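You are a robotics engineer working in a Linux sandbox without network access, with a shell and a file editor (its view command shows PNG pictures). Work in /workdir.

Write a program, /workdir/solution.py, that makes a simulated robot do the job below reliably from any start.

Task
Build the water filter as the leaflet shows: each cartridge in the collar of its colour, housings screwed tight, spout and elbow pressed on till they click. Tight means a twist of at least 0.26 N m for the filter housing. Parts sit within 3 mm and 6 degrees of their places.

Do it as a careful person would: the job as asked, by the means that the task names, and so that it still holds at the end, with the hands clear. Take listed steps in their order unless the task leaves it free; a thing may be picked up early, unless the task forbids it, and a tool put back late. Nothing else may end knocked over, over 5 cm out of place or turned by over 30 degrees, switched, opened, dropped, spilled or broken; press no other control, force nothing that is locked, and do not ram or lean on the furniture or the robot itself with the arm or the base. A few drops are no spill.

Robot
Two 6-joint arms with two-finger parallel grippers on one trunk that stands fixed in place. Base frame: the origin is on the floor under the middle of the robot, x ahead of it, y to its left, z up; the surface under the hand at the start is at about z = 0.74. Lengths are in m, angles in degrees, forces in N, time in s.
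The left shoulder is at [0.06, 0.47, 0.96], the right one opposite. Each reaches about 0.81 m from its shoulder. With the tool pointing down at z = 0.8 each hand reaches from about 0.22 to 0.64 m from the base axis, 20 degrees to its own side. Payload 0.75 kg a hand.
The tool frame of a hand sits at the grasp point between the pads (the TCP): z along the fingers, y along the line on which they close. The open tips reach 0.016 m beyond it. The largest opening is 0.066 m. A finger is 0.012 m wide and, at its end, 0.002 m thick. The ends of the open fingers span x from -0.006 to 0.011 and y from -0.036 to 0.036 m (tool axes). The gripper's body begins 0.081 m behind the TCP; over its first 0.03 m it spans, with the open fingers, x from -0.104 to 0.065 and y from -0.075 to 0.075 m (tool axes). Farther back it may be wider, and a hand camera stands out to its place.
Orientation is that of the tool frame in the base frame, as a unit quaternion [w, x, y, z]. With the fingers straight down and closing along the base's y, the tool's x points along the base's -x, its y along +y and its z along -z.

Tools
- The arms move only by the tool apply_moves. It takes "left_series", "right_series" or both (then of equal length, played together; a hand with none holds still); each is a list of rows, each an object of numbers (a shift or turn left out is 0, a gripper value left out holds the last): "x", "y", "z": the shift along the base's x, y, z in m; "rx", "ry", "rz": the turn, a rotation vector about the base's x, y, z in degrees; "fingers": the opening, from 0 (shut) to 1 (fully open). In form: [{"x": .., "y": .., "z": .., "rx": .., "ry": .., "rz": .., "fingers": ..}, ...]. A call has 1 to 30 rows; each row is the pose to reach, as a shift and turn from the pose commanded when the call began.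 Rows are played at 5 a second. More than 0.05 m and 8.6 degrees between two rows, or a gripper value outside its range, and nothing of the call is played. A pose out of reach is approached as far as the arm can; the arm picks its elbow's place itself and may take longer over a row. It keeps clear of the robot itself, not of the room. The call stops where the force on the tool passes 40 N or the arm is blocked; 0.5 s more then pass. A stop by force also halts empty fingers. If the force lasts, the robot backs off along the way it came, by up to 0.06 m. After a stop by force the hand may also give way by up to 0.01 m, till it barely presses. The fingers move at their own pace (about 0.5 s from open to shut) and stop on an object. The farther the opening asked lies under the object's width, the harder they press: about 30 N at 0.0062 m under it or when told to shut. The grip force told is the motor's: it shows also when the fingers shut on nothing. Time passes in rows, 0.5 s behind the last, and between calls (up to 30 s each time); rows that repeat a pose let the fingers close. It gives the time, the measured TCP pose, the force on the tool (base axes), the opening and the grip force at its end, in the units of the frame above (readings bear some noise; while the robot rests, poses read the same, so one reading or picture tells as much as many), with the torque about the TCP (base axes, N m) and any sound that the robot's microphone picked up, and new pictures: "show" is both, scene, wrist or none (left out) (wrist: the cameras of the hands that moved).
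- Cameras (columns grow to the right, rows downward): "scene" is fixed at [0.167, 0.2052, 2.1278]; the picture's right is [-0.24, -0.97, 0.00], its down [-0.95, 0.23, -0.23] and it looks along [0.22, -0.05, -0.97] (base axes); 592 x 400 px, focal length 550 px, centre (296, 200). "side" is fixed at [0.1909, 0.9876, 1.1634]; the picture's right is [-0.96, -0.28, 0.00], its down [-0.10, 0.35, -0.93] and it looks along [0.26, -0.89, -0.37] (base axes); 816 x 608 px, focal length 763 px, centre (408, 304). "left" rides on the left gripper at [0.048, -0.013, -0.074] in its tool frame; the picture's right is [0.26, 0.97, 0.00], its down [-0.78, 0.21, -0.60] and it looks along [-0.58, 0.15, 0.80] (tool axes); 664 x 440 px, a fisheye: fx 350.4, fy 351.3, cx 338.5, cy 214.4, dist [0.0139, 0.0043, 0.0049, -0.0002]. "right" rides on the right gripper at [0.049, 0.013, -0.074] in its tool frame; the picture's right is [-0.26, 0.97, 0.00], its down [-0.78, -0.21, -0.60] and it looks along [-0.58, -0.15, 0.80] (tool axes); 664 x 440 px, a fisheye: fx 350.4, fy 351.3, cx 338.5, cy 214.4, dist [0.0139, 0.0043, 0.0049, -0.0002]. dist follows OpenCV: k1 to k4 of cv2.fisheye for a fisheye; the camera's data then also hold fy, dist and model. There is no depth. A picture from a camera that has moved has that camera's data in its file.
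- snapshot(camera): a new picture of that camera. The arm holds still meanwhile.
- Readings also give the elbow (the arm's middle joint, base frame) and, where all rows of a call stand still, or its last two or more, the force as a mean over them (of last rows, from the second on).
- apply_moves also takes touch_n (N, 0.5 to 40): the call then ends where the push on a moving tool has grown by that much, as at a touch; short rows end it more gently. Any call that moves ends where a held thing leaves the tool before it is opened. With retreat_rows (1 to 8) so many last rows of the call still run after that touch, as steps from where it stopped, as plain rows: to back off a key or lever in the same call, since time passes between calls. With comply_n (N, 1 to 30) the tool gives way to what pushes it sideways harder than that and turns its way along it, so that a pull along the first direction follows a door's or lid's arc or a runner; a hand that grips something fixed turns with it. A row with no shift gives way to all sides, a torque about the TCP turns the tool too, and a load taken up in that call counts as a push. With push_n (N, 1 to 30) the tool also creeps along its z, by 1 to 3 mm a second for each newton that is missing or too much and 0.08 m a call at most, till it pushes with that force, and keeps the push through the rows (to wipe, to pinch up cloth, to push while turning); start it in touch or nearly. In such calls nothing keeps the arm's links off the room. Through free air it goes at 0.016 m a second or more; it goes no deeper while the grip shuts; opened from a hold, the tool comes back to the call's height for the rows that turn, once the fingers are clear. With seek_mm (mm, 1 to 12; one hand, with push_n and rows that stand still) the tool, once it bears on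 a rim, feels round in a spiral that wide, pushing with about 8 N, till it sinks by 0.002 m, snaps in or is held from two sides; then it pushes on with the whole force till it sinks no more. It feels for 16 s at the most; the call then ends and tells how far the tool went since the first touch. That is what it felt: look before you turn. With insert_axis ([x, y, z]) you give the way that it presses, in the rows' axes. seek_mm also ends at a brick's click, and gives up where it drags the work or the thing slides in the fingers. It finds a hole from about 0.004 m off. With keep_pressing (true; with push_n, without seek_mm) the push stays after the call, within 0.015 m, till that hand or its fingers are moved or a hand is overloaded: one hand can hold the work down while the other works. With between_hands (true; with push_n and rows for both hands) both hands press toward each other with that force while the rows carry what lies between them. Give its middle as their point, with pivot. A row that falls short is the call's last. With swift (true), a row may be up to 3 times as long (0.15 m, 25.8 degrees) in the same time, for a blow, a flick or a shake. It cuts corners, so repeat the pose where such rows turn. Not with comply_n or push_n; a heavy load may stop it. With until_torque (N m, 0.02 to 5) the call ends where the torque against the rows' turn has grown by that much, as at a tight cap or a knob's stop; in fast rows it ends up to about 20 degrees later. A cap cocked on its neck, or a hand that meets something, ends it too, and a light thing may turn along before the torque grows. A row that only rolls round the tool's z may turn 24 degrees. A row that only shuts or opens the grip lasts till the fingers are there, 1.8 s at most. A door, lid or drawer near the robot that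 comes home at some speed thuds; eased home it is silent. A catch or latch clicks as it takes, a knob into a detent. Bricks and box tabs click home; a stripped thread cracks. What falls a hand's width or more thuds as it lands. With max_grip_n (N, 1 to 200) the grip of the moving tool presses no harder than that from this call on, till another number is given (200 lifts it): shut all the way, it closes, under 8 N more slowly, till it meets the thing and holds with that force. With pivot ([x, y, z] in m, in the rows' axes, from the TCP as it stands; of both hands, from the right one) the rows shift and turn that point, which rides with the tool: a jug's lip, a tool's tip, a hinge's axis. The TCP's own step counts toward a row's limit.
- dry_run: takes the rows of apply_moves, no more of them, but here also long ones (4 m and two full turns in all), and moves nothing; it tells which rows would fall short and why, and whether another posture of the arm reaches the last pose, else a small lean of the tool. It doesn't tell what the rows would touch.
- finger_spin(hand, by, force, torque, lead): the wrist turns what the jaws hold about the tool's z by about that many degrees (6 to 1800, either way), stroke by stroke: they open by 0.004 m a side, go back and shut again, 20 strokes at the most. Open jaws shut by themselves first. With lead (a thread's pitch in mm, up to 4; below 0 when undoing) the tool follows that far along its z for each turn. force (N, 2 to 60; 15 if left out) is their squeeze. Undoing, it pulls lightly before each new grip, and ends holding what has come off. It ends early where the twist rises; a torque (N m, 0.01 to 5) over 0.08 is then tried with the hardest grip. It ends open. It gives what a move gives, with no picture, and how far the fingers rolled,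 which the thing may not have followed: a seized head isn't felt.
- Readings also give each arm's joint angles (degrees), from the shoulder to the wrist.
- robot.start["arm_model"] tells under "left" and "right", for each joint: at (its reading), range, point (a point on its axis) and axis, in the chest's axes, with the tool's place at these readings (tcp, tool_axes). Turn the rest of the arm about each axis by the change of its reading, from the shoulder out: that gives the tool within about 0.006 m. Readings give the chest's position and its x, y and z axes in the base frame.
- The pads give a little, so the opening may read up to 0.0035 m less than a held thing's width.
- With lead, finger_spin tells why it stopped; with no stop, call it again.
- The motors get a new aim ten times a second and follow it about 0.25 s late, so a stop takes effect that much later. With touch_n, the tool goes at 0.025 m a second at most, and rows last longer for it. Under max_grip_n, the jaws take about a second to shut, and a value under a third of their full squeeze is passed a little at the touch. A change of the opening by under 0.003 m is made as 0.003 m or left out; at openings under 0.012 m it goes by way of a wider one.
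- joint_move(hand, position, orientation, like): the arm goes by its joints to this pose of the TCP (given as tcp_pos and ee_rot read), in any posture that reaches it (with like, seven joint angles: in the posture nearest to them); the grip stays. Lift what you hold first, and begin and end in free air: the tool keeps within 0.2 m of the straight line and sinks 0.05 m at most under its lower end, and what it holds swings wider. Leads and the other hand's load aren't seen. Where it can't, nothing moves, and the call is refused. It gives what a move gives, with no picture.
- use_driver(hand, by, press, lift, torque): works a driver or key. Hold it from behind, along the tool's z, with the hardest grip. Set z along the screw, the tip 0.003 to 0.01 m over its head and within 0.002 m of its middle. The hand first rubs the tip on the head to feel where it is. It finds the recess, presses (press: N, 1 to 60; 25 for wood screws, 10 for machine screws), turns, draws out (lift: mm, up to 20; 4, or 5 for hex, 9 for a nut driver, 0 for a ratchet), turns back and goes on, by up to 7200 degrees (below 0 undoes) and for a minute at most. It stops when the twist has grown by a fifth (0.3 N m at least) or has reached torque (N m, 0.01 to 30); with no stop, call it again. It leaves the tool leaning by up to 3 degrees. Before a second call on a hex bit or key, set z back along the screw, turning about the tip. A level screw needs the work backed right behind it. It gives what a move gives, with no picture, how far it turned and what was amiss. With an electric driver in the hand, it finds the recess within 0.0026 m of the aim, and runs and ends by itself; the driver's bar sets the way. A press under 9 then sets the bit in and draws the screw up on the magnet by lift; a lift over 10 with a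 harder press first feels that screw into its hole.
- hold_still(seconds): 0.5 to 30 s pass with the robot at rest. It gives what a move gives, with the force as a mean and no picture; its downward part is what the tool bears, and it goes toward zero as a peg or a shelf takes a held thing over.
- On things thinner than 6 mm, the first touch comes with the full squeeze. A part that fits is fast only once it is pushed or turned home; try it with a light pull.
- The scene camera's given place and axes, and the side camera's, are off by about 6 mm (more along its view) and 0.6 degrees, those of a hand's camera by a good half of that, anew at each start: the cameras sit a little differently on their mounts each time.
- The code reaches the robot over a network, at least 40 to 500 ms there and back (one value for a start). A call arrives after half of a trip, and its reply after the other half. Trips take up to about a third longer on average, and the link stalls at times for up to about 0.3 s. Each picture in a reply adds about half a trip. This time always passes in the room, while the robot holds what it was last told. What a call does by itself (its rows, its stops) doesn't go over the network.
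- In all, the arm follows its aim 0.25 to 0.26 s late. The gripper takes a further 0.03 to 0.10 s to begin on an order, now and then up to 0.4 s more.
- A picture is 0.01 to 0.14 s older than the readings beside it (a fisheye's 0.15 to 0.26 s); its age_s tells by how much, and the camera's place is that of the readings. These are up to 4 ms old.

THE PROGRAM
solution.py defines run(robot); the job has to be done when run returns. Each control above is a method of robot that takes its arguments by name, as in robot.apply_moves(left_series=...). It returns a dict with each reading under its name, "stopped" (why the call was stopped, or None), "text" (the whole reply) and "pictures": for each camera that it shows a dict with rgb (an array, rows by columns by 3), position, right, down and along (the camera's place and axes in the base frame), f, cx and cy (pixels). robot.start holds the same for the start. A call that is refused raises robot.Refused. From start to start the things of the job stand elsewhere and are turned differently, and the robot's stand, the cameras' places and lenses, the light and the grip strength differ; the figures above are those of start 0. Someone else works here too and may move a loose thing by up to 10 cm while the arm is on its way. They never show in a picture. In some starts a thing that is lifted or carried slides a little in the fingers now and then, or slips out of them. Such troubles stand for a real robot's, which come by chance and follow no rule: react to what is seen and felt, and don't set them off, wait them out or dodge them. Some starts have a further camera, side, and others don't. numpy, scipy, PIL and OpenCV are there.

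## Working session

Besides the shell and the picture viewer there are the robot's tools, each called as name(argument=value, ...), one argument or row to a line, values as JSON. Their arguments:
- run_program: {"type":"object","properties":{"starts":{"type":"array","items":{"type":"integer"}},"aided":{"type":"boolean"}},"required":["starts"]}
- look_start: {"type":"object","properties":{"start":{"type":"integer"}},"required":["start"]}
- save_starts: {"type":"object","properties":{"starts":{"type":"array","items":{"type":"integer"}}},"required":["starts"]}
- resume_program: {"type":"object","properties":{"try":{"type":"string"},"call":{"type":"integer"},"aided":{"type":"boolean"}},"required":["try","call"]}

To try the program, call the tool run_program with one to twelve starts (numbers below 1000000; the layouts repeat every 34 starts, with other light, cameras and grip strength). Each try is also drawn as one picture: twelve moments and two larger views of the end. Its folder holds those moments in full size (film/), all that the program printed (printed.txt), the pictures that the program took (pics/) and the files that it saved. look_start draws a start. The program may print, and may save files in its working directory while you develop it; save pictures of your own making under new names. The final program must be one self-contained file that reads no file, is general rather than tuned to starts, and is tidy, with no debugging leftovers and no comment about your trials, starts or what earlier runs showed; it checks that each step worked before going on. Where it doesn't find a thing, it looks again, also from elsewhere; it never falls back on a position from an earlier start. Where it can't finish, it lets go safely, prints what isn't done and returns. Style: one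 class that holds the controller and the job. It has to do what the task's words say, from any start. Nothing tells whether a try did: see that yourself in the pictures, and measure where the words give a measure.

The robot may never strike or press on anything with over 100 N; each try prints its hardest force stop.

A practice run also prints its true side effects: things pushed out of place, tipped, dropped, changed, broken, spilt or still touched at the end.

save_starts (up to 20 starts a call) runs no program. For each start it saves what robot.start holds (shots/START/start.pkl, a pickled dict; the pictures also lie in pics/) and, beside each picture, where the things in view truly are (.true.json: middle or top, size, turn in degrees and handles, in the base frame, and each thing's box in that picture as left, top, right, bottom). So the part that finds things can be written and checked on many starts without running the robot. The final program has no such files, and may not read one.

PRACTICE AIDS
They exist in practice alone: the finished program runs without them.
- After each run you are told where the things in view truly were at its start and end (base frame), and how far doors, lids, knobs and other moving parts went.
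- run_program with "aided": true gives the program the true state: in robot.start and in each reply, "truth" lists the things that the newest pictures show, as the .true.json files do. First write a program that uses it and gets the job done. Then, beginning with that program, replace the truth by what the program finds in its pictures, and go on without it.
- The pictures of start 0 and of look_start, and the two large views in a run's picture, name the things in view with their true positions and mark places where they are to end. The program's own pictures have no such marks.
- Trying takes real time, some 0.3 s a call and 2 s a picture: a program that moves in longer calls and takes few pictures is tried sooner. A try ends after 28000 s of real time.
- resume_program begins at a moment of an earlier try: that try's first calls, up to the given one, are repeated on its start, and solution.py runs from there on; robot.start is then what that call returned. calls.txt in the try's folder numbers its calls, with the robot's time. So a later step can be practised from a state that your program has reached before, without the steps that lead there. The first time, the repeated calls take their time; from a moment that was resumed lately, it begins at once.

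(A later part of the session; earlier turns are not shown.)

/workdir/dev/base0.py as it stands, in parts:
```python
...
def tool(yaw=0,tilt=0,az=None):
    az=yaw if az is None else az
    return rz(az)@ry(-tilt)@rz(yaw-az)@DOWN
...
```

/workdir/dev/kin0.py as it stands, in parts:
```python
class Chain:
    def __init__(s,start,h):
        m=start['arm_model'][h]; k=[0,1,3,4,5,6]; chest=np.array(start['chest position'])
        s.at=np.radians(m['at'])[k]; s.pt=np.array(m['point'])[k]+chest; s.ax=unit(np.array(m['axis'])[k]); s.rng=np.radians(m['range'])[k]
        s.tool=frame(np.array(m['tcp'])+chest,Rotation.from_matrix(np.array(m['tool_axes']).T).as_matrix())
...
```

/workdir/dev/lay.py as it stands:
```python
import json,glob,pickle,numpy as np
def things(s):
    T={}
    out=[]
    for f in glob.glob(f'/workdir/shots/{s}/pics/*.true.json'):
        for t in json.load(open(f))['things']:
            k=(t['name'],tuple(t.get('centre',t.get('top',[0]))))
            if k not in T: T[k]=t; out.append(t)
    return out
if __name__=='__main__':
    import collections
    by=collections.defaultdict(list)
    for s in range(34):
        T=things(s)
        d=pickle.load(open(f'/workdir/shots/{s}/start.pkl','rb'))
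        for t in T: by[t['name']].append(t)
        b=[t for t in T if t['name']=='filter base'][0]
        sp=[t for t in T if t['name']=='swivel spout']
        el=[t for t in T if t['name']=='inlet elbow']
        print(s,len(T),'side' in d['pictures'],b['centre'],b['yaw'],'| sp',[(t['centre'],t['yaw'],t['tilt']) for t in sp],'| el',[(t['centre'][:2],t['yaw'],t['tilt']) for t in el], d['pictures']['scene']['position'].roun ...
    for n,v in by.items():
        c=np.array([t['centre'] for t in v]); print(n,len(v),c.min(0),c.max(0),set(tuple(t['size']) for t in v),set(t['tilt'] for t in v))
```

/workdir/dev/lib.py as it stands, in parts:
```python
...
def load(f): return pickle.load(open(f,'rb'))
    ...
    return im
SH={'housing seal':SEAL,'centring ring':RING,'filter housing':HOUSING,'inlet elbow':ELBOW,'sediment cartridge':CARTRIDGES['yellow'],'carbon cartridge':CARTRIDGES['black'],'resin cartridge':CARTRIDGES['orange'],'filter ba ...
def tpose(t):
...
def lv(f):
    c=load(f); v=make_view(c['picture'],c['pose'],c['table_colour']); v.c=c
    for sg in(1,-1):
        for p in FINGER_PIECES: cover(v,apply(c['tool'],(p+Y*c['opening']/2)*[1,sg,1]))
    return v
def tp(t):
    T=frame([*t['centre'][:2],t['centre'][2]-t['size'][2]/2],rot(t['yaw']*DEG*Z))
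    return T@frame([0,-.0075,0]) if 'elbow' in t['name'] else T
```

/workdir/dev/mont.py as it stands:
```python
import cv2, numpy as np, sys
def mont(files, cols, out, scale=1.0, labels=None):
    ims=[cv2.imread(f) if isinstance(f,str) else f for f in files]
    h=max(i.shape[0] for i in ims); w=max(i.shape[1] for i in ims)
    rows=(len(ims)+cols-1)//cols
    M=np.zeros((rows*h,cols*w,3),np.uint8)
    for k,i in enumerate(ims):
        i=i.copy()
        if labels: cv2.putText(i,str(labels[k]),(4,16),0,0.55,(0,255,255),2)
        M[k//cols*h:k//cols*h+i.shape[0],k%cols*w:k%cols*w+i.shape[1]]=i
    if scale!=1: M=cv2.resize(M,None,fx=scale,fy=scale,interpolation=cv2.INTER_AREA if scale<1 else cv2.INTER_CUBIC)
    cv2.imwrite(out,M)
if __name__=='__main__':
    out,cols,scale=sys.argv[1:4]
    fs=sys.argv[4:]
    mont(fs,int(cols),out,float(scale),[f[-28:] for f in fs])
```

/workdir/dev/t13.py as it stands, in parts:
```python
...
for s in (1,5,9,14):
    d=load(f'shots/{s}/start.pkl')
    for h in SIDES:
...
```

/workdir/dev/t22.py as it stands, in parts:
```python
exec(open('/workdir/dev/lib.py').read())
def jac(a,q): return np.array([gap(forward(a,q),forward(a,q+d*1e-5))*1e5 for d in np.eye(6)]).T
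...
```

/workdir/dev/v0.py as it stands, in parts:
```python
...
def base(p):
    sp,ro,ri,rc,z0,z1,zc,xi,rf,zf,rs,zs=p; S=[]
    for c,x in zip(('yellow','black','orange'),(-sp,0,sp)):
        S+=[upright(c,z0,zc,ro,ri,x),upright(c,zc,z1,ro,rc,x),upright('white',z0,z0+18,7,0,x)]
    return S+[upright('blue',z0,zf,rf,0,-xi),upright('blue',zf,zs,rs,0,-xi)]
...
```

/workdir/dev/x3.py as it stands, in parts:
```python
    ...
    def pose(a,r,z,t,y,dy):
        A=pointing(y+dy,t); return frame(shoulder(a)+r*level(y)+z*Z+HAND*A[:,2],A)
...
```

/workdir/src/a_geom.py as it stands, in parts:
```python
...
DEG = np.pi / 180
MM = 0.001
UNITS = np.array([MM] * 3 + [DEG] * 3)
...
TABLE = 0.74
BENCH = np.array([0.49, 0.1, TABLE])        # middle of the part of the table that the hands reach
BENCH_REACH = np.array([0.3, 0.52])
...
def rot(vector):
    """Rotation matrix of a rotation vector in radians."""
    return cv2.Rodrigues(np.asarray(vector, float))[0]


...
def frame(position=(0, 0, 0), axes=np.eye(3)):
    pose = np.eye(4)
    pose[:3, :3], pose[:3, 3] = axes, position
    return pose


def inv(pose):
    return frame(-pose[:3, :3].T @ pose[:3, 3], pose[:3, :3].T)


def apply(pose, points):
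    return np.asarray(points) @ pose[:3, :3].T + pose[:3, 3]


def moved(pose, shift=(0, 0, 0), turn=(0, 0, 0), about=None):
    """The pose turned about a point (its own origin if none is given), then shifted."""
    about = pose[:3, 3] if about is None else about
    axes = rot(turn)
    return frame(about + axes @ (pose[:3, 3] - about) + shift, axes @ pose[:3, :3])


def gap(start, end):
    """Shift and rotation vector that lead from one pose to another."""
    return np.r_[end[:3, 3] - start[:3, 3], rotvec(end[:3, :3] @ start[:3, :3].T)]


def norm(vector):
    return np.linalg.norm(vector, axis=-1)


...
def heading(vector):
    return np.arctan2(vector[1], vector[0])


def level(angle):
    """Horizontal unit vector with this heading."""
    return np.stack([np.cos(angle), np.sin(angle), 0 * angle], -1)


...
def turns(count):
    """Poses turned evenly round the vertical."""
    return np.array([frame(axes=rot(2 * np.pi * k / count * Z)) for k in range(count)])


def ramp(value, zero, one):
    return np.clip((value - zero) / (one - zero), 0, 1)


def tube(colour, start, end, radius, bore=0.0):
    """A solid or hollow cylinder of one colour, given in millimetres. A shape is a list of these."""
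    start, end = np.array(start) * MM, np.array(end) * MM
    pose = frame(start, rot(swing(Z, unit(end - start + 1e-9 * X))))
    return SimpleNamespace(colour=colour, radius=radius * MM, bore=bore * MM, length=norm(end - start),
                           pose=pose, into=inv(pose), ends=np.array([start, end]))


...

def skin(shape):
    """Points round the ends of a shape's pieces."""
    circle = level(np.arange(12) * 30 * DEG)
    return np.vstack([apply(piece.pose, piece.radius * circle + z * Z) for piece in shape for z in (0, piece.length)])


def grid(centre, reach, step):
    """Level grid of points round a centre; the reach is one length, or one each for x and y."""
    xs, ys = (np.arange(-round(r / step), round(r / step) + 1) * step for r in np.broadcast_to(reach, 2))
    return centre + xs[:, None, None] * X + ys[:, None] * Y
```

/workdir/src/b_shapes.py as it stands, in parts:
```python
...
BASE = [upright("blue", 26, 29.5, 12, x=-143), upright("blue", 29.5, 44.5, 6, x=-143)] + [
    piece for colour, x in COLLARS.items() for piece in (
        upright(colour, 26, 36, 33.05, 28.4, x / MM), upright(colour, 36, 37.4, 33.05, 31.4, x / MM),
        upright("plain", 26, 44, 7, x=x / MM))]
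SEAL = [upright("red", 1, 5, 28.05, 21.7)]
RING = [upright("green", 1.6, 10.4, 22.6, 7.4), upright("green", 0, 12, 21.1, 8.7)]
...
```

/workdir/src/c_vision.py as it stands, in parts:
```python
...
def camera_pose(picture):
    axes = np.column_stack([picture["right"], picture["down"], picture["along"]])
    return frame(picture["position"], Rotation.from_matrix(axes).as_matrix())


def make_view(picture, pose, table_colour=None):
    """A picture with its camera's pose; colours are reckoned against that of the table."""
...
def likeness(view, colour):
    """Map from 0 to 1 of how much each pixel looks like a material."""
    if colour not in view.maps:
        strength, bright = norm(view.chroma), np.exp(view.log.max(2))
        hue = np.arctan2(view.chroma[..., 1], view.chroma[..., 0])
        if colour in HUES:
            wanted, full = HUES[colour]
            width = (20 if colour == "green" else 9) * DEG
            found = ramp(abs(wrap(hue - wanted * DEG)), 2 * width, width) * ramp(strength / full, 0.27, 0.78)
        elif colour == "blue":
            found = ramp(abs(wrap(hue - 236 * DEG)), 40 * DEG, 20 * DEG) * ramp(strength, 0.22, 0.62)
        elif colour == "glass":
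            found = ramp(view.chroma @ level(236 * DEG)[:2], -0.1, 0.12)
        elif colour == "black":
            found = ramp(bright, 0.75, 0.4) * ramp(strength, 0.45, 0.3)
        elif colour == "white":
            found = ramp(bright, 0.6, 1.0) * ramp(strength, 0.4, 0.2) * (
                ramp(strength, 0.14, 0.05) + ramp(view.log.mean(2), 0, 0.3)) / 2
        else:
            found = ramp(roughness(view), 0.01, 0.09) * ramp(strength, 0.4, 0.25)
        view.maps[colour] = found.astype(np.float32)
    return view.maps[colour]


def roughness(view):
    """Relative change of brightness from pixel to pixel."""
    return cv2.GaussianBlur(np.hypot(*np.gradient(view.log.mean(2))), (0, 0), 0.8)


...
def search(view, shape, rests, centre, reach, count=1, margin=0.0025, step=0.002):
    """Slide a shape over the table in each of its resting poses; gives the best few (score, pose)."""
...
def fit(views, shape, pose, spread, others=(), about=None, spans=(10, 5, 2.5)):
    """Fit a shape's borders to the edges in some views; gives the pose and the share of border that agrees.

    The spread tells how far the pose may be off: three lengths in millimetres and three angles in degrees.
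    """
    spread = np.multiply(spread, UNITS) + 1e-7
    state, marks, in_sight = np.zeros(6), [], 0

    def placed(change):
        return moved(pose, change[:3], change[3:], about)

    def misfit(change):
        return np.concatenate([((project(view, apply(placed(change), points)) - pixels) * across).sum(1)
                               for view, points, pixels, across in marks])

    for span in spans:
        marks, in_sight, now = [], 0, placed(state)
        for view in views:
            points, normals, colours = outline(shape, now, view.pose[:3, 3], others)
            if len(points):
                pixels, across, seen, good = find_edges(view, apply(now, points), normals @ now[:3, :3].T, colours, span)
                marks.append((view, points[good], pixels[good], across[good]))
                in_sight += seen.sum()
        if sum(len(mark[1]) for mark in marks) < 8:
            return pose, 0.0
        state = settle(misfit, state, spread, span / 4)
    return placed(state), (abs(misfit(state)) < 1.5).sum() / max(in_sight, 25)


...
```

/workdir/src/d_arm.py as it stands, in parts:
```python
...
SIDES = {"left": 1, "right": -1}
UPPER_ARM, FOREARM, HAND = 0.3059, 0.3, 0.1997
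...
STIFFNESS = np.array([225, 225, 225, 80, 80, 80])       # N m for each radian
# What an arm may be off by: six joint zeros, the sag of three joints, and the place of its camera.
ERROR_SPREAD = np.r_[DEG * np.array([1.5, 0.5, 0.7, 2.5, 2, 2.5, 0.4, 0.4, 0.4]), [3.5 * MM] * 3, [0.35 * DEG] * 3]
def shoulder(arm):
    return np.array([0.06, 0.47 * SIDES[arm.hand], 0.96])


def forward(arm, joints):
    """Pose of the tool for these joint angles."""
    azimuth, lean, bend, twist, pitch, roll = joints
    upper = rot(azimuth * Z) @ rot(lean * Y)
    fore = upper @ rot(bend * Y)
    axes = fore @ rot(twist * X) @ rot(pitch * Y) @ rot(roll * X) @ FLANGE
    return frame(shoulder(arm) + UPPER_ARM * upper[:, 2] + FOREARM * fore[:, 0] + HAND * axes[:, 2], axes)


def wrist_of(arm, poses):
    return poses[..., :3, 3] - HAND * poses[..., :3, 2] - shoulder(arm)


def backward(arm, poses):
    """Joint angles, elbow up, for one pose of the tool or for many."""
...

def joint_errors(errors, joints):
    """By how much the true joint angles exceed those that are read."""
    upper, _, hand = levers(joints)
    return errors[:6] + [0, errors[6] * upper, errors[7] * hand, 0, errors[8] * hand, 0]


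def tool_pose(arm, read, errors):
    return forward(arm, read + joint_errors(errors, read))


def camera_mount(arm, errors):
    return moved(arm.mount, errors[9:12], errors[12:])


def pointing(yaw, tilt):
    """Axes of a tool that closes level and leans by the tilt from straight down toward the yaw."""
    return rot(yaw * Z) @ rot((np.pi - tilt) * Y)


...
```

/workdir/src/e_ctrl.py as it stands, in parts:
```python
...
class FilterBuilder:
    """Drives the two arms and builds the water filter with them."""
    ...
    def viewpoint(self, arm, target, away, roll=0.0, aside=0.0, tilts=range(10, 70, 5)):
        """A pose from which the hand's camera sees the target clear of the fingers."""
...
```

View /workdir/dev/a.png

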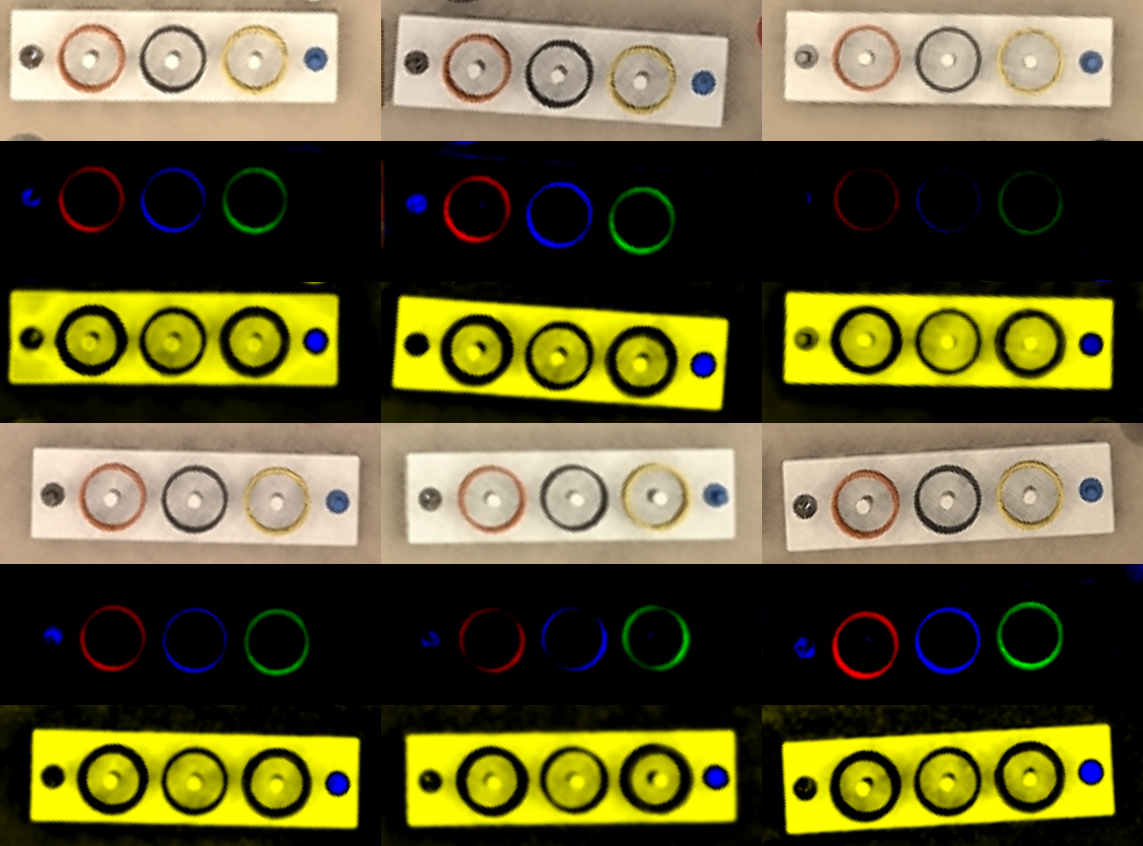

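```bash
cd /workdir; python3 - <<'E'
s=open('src/b_shapes.py').read()
s=s.replace('SEAL = [','''SLAB = [tube("white", (-165, side * y, 26 - radius), (165, side * y, 26 - radius), radius)
        for side in (1, -1) for y, radius in ((11, 13), (33, 13), (43, 3))]
SEAL = [''')
open('src/b_shapes.py','w').write(s)
E
cat > dev/t23.py <<'E'
exec(open('/workdir/dev/lib.py').read())
for d in sorted(glob.glob('runs/018*')):
    s=load(d+'/scene.pkl'); c=s['picture']; v=make_view(c,camera_pose(c)); b=tp([t for t in s['truth'] if t['name']=='filter base'][0]); t0=time.time()
    f=search(v,BASE+SLAB,turns(120),BENCH,BENCH_REACH,2,margin=.004,step=.0025); print(d,f[0][0],f[1][0],gap(b,f[0][1])/UNITS,time.time()-t0)
st=load('runs/018_start45/state028.pkl'); j=FilterBuilder.__new__(FilterBuilder); j.__dict__.update(st)
def J(f,n): f0=f(np.zeros(n)); return np.array([(f(d*1e-3)-f0)*1e3 for d in np.eye(n)]).T
def test(name,views):
    Q=[[backward(a,j.viewpoint(a,j.base[:3,3],w,r*DEG,s*DEG,range(l,70,5))) for r,s,l,w in views] for a in j.arms]
    def mis(x):
        B=moved(j.base,[*x[30:32]*.01,0],x[32]*DEG*Z); o=[x]
        for a,e,qs in zip(j.arms,x[:30].reshape(2,15)*ERROR_SPREAD,Q):
            m=camera_mount(a,e); o+=[gap(tool_pose(a,q,e)@m,B@inv(j.base)@forward(a,q)@a.mount)/UNITS/np.repeat([.7,.17],3) for q in qs]+[apply(m,inv(a.mount)[:3,3])/.0004]
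        return np.concatenate(o)
    A=J(mis,33); C=np.linalg.inv(A.T@A); print(name,'base',np.sqrt(np.diag(C))[30:]*[10,10,1],'travel',sum(abs(np.diff(qs,axis=0)).max(1).sum() for qs in Q)/DEG)
    a=j.arms[0]
    for p,y,t in(((.3,.45,.75),0,0),((.72,.4,.76),0,40),((.45,.1,.9),60,0),((.45,.1,.9),-150,0),((.45,.25,.8),-75,52)):
        T=frame(p,pointing(y*DEG,t*DEG)); q=backward(a,T); h=backward(a,T@frame(-.05*Z))
        def out(x):
            e=x[:15]*ERROR_SPREAD; tr=tool_pose(a,q,e); cam=tool_pose(a,h,e)@camera_mount(a,e); ray=cam[:3,:3]@apply(inv(forward(a,h)@a.mount),p)
            hit=cam[:3,3]+ray*(p[2]-cam[2,3])/ray[2]; return np.r_[(gap(T,tr)/UNITS),(hit-tr[:3,3])[:2]/MM]
        G=J(out,33); print('    ',np.sqrt(np.diag(G@C@G.T)))
test('old',[(0,0,5,.27),(70,30,30,.27),(130,-20,15,.27),(0,25,25,.27),(-70,-30,35,.27),(-130,20,25,.27)])
test('new',[(-75,25,25,.27),(-70,-30,35,.27),(0,0,5,.27),(70,30,30,.27),(75,-20,15,.27)])
test('b',[(-120,20,5,.25),(-50,-35,45,.22),(0,0,0,.2),(50,35,45,.22),(120,-20,5,.25)])
E
python3 dev/t23.py
```

```text
runs/018_start34 0.4445897340774536 0.21005049347877502 [-10.5 -17.5   0.    0.    0.   -0. ] 3.123664379119873
runs/018_start45 0.5473600029945374 0.24671803414821625 [  4.  -11.5   0.    0.    0.    1. ] 3.3576512336730957
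runs/018_start53 0.35932227969169617 0.20015953481197357 [-10.5  -3.5   0.    0.    0.    1. ] 3.177509307861328
runs/018_start58 0.46961337327957153 0.24381308257579803 [6. 5. 0. 0. 0. 2.] 3.0698506832122803
runs/018_start59 0.45699018239974976 0.20625163614749908 [ 4.5  1.5  0.   0.   0.  -0. ] 5.3062334060668945
runs/018_start61 0.6657718420028687 0.267805814743042 [ 6.5 -5.   0.   0.   0.  -0. ] 5.691177845001221
old base [0.67 0.74 0.08] travel 1252.4648864622875
     [1.2  0.37 0.32 0.04 0.13 0.36 0.32 0.28]
     [0.82 1.   1.43 0.24 0.17 0.28 2.58 0.39]
     [0.74 0.75 0.77 0.12 0.12 0.37 0.32 0.43]
     [0.74 0.75 0.77 0.12 0.12 0.37 0.39 0.34]
     [0.97 0.74 0.64 0.13 0.31 0.24 0.79 2.06]
new base [0.76 0.78 0.1 ] travel 626.4198994716679
     [1.33 0.38 0.33 0.04 0.13 0.36 0.38 0.3 ]
     [1.   1.07 1.72 0.24 0.21 0.28 2.99 0.45]
     [0.81 0.77 0.85 0.13 0.12 0.37 0.34 0.46]
     [0.81 0.77 0.85 0.13 0.12 0.37 0.4  0.38]
     [1.1  0.77 0.75 0.14 0.32 0.25 0.86 2.22]Traceback (most recent call last):
  File "/workdir/dev/t23.py", line 24, in <module>
    test('b',[(-120,20,5,.25),(-50,-35,45,.22),(0,0,0,.2),(50,35,45,.22),(120,-20,5,.25)])
    ~~~~^^^^^^^^^^^^^^^^^^^^^^^^^^^^^^^^^^^^^^^^^^^^^^^^^^^^^^^^^^^^^^^^^^^^^^^^^^^^^^^^^^
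  File "/workdir/dev/t23.py", line 8, in test
    Q=[[backward(a,j.viewpoint(a,j.base[:3,3],w,r*DEG,s*DEG,range(l,70,5))) for r,s,l,w in views] for a in j.arms]
        ~~~~~~~~^^^^^^^^^^^^^^^^^^^^^^^^^^^^^^^^^^^^^^^^^^^^^^^^^^^^^^^^^^^
  File "/workdir/src/d_arm.py", line 37, in backward
    wrist = wrist_of(arm, poses)
  File "/workdir/src/d_arm.py", line 32, in wrist_of
    return poses[..., :3, 3] - HAND * poses[..., :3, 2] - shoulder(arm)
           ~~~~~^^^^^^^^^^^^
TypeError: 'NoneType' object is not subscriptable
```

```bash
cd /workdir; grep -h "base err" runs/*/log.txt; cat > dev/t24.py <<'E'
exec(open('/workdir/dev/lib.py').read())
for d in sorted(glob.glob('runs/018*'))+['runs/006_start2','runs/010_start5']:
    st=load(sorted(glob.glob(d+'/state*'))[0]); s=int(d.split('start')[1])%34; W=tp([t for t in things(s) if t['name']=='filter base'][0]); W[2,3]=TABLE
    if not st['arms'][0].sights: continue
    print(d,gap(W,st['base'])/UNITS, load(f'shots/{s}/start.pkl')['chest position'])
    for a in st['arms']:
        o=[]
        for sp in (.0003,.01):
            def mis(x):
                e=x[:15]*ERROR_SPREAD; B=moved(W,x[15]*sp*level(heading(W[:3,3]-shoulder(a))),x[16]*.3*DEG*Z); m=camera_mount(a,e)
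                return np.concatenate([x,apply(m,np.median(a.tips,0))/.0002]+[gap(tool_pose(a,q,e)@m,B@eye)/UNITS/np.repeat([.6,.15],3) for q,eye in a.sights])
            r=least_squares(mis,np.zeros(17)); o+=[round(2*r.cost),round(r.x[15]*sp/MM,1),(r.x[[1,2,4,6,7,8,13]]*ERROR_SPREAD[[1,2,4,6,7,8,13]]/DEG).round(1)]
        print('  ',*o)
E
python3 dev/t24.py
```

```text
base err [ 0.5 -0.7  0.   0.   0.  -0.2]
runs/018_start34 [ 3.73 -0.57  0.    0.    0.    0.36] [-0.0001, -0.0002, 0.9599]
   72 0.5 [-0.8  0.9 -0.9  0.1 -0.2  0.  -0.2] 48 4.5 [-0.  -0.  -0.6 -0.1  0.1 -0.1 -0.3]
   45 0.5 [-0.5  0.6 -1.3  0.2 -0.1 -0.3 -0.8] 32 2.2 [-0.2  0.  -1.1  0.2 -0.  -0.2 -0.7]
runs/018_start45 [-3.7   2.39  0.    0.    0.   -0.29] [0.0, 0.0001, 0.9599]
   42 -0.4 [ 0.7 -0.8  1.3 -0.2  0.5 -0.2 -0.3] 29 -3.2 [ 0.2 -0.1  1.1  0.   0.4 -0.1 -0.3]
   32 0.1 [-0.3  0.1  1.2  0.2 -0.   0.1 -0.1] 31 0.7 [-0.2 -0.1  1.3  0.1  0.   0.1 -0.1]
runs/018_start58 [3.28 1.14 0.   0.   0.   0.41] [-0.0001, -0.0001, 0.96]
   32 0.2 [-0.4  0.6 -1.6  0.2  0.1 -0.  -0.4] 29 1.3 [-0.2  0.3 -1.6  0.1  0.1 -0.1 -0.4]
   41 0.5 [-0.4  0.7 -0.9  0.2 -0.1  0.1 -0.4] 26 2.5 [ 0.1  0.  -0.7  0.1  0.1  0.1 -0.4]
runs/018_start59 [-3.19  1.98  0.    0.    0.    0.34] [-0.0001, -0.0, 0.9601]
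   37 -0.5 [ 1.  -1.   0.9 -0.3  0.3 -0.1  0. ] 13 -4.4 [ 0.2  0.   0.6 -0.  -0.  -0.   0. ]
   19 -0.3 [ 0.  -0.4  0.2  0.2 -0.2 -0.  -0.5] 15 -1.2 [-0.2 -0.1  0.1  0.2 -0.2 -0.1 -0.5]
runs/018_start61 [ 5.91 -2.59  0.    0.    0.   -0.54] [0.0001, 0.0001, 0.96]
   106 0.8 [-1.1  1.5 -2.6  0.3 -0.3  0.2 -0.5] 37 7.7 [ 0.1 -0.1 -2.1 -0.2  0.1 -0.  -0.6]
   46 0.5 [-0.5  0.6  0.2  0.1 -0.2  0.  -0.2] 30 2.8 [-0.1 -0.1  0.4  0.  -0.1  0.1 -0.2]
runs/006_start2 [ 0.52 -0.75  0.    0.    0.   -0.2 ] [0.0, 0.0001, 0.96]
   43 0.1 [-0.1 -0.1  0.1  0.3  0.1  0.  -0.3] 43 0.6 [-0.  -0.2  0.2  0.2  0.1  0.  -0.4]
   18 -0.1 [ 0.1 -0.3 -0.6  0.1 -0.  -0.  -0.1] 17 -0.6 [-0.  -0.1 -0.7  0.1 -0.1 -0.  -0.1]Traceback (most recent call last):
  File "/workdir/dev/t24.py", line 3, in <module>
    st=load(sorted(glob.glob(d+'/state*'))[0]); s=int(d.split('start')[1])%34; W=tp([t for t in things(s) if t['name']=='filter base'][0]); W[2,3]=TABLE
            ~~~~~~~~~~~~~~~~~~~~~~~~~~~~~~^^^
IndexError: list index out of range
```

```bash
cd /workdir; cat > dev/t24.py <<'E'
exec(open('/workdir/dev/lib.py').read())
from scipy.optimize import minimize
D=[]
for d in sorted(glob.glob('runs/018*'))+['runs/006_start2']:
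    st=load(sorted(glob.glob(d+'/state*'))[0]); s=int(d.split('start')[1])%34; W=tp([t for t in things(s) if t['name']=='filter base'][0]); W[2,3]=TABLE
    if not st['arms'][0].sights: continue
    for a in st['arms']:
        def mis(x):
            e=x[:15]*np.r_[[DEG]*9,UNITS]; m=camera_mount(a,e); u=x[15:21]*UNITS
            return np.concatenate([apply(m,np.median(a.tips,0))/.0005]+[gap(moved(tool_pose(a,q,e),u[:3],u[3:],shoulder(a))@frame(x[21:24]*MM)@m,W@eye)/UNITS/np.repeat([.6,.15],3) for q,eye in a.sights])
        x0=np.r_[a.errors/np.r_[[DEG]*9,UNITS],np.zeros(9)]; r=mis(x0); J=np.array([(mis(x0+d*1e-3)-r)*1e3 for d in np.eye(24)]).T; D.append((J,J@x0-r))
def nll(s): 
    o=0
    for J,y in D: C=J*s**2@J.T+np.eye(len(y)); o+=y@np.linalg.solve(C,y)+np.linalg.slogdet(C)[1]
    return o
s0=np.r_[ERROR_SPREAD/np.r_[[DEG]*9,UNITS],3,3,0,0,0,.3,0,0,0]; print(nll(s0))
s1=s0.copy(); s1[17]=3; print(nll(s1)); s1[[18,19]]=.3; print(nll(s1)); s1[21:]=1
r=minimize(nll,s1); s=abs(r.x); print(r.fun,s)
for J,y in D: print((s**2*(J.T@np.linalg.solve(J*s**2@J.T+np.eye(len(y)),y))).round(1))
E
python3 dev/t24.py
```

```text
1148.602371829013
1140.810564191469
1145.5231866062336
1036.794546101375 [0.96 0.   0.   2.8  1.04 1.85 0.   0.   0.   3.78 1.45 3.84 0.3  0.39 0.   4.58 3.1  1.02 0.18 0.   0.19 0.   0.   0.  ]
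[ 1.6 -0.  -0.  -5.2 -0.5 -0.9 -0.   0.  -0.  -3.1  2.5  4.4 -0.7 -0.2 -0.  -1.8  4.8 -1.3 -0.3 -0.   0.1  0.   0.  -0. ]
[-0.1 -0.  -0.  -0.1 -1.3  2.4  0.  -0.  -0.  -1.1  0.2  3.9  0.1 -0.7  0.  -4.8  0.8  0.7 -0.1 -0.  -0.   0.   0.  -0. ]
[-0.4  0.   0.   2.   1.3 -1.1  0.   0.   0.   5.2  0.3 -2.8  0.1 -0.3 -0.   2.1 -3.  -1.4  0.  -0.  -0.  -0.   0.  -0. ]
[-0.8  0.   0.   3.5  1.3 -3.4  0.   0.   0.  -1.8 -2.2  3.7  0.4 -0.1 -0.   7.5 -5.9  0.1  0.1  0.  -0.  -0.   0.  -0. ]
[-1.  -0.   0.   1.7 -1.4 -0.1 -0.   0.  -0.   5.5  0.1 -5.6  0.1 -0.4 -0.  -2.   1.8 -1.   0.   0.  -0.  -0.   0.  -0. ]
[-0.8  0.   0.   1.3 -0.6  0.8  0.   0.   0.   5.7 -0.  -0.4 -0.2 -0.5  0.  -6.4  0.8 -0.3 -0.2 -0.  -0.  -0.   0.  -0. ]
[-1.4  0.   0.   3.9  0.7  0.   0.   0.   0.   1.6  1.4 -1.9 -0.2  0.  -0.   4.9 -0.8 -1.   0.2  0.  -0.1 -0.   0.  -0. ]
[ 0.2  0.  -0.  -1.3  0.   0.   0.  -0.  -0.   4.5  2.3 -3.2  0.2 -0.5 -0.  -1.7  3.4 -0.   0.1  0.   0.   0.   0.  -0. ]
[ 1.5 -0.  -0.  -4.2 -2.1 -2.3 -0.   0.  -0.  -3.2 -1.6  6.4 -0.3 -0.6 -0.  -8.7  0.9 -1.  -0.2 -0.   0.1 -0.   0.  -0. ]
[-0.6  0.  -0.   2.7  0.4 -1.4  0.  -0.   0.  -4.5 -0.8 -0.7  0.1 -0.2 -0.   2.5 -4.5 -0.3  0.2  0.  -0.  -0.   0.  -0. ]
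[ 0.6 -0.  -0.  -1.   0.1 -1.2  0.  -0.  -0.   3.5  1.1 -1.2 -0.4 -0.4 -0.  -1.1 -1.7 -0.8 -0.2 -0.   0.   0.  -0.  -0. ]
[ 0.8  0.  -0.  -1.6 -0.7 -3.4  0.  -0.  -0.  -0.9  1.2  5.5 -0.1 -0.  -0.   1.2  0.4  0.   0.   0.   0.   0.  -0.   0. ]
```

```bash
cd /workdir; python3 - <<'E'
import re
s=open('src/a_geom.py').read()
i=s.index('def skin('); k=s.index('def grid(')
s=s[:i]+'''def skin(shape):
    """Points all over a shape."""
    circle = level(np.arange(12) * 30 * DEG)
    return np.vstack([apply(piece.pose, piece.radius * circle + z * Z) for piece in shape
                      for z in np.linspace(0, piece.length, int(piece.length / 0.02) + 2)])


'''+s[k:]
open('src/a_geom.py','w').write(s)

s=open('src/c_vision.py').read()
s=s.replace('''    The spread tells how far the pose may be off: three lengths in millimetres and three angles in degrees.
    """
''','''    The spread tells how far the pose may be off, in the frame "about": three lengths in millimetres and
    three angles in degrees.
    """
    about = frame(pose[:3, 3]) if about is None else about
''').replace("return moved(pose, change[:3], change[3:], about)","return about @ frame(change[:3], rot(change[3:])) @ inv(about) @ pose")
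s=s.replace('''        else:
            found = ramp(roughness''','''        elif colour == "table":
            plain = (norm(cv2.blur(view.chroma, (3, 3)) - [0.07, 0.125]) < 0.085) & (roughness(view) < 0.07)
            found = cv2.erode(np.uint8(plain & (bright > 0.45)), np.ones((3, 3)))
        else:
            found = ramp(roughness''')
open('src/c_vision.py','w').write(s)

s=open('src/d_arm.py').read()
i=s.index('# What an arm may be off by'); k=s.index('def forward(')
s=s[:i]+'''# What an arm may be off by: six joint zeros, the place of its shoulder, and the pose of its camera.
ERROR_SPREAD = np.r_[DEG * np.array([1.2, 0.1, 0.1, 2.8, 1.5, 2]), MM * np.array([4.5, 4.5, 1]),
                     UNITS * [3.8, 2, 3.8, 0.35, 0.35, 0.35]]


def shoulder(arm):
    return np.array([0.06, 0.47 * SIDES[arm.hand], 0.96]) + arm.errors[6:9]


'''+s[k:]
i=s.index('def joint_errors('); k=s.index('def pointing(')
s=s[:i]+'''def camera_mount(arm):
    return moved(arm.mount, arm.errors[9:12], arm.errors[12:])


'''+s[k:]
s+='''

def forearm_points(arm, poses):
    """Points along the underside of the forearm for many poses of the tool."""
    azimuth, lean = backward(arm, poses).T[:2]
    elbow = UPPER_ARM * (np.sin(lean)[:, None] * level(azimuth) + np.cos(lean)[:, None] * Z)
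    wrist, aside = wrist_of(arm, poses), level(azimuth + np.pi / 2)
    return shoulder(arm) - 0.05 * Z + np.stack([wrist + share * (elbow - wrist) + off * aside
                                                for share in (0, 0.12, 0.24, 0.36) for off in (-0.025, 0.025)], 1)
'''
open('src/d_arm.py','w').write(s)
E
cat > dev/t25.py <<'E'
exec(open('/workdir/dev/lib.py').read())
ims=[]
for d in sorted(glob.glob('runs/018*')):
    c=load(d+'/scene.pkl')['picture']
    for v in [make_view(c,camera_pose(c)),lv(sorted(glob.glob(d+'/v*'))[6])]:
        im=v.picture['rgb'][...,::-1].copy(); m=likeness(v,'table')*v.open>.5; im[m]=im[m]*.5+[0,100,0]; ims.append(cv2.resize(im,(480,320)))
mont(ims,4,'dev/a.png')
E
python3 dev/t25.py
```

```text
(no output)
```

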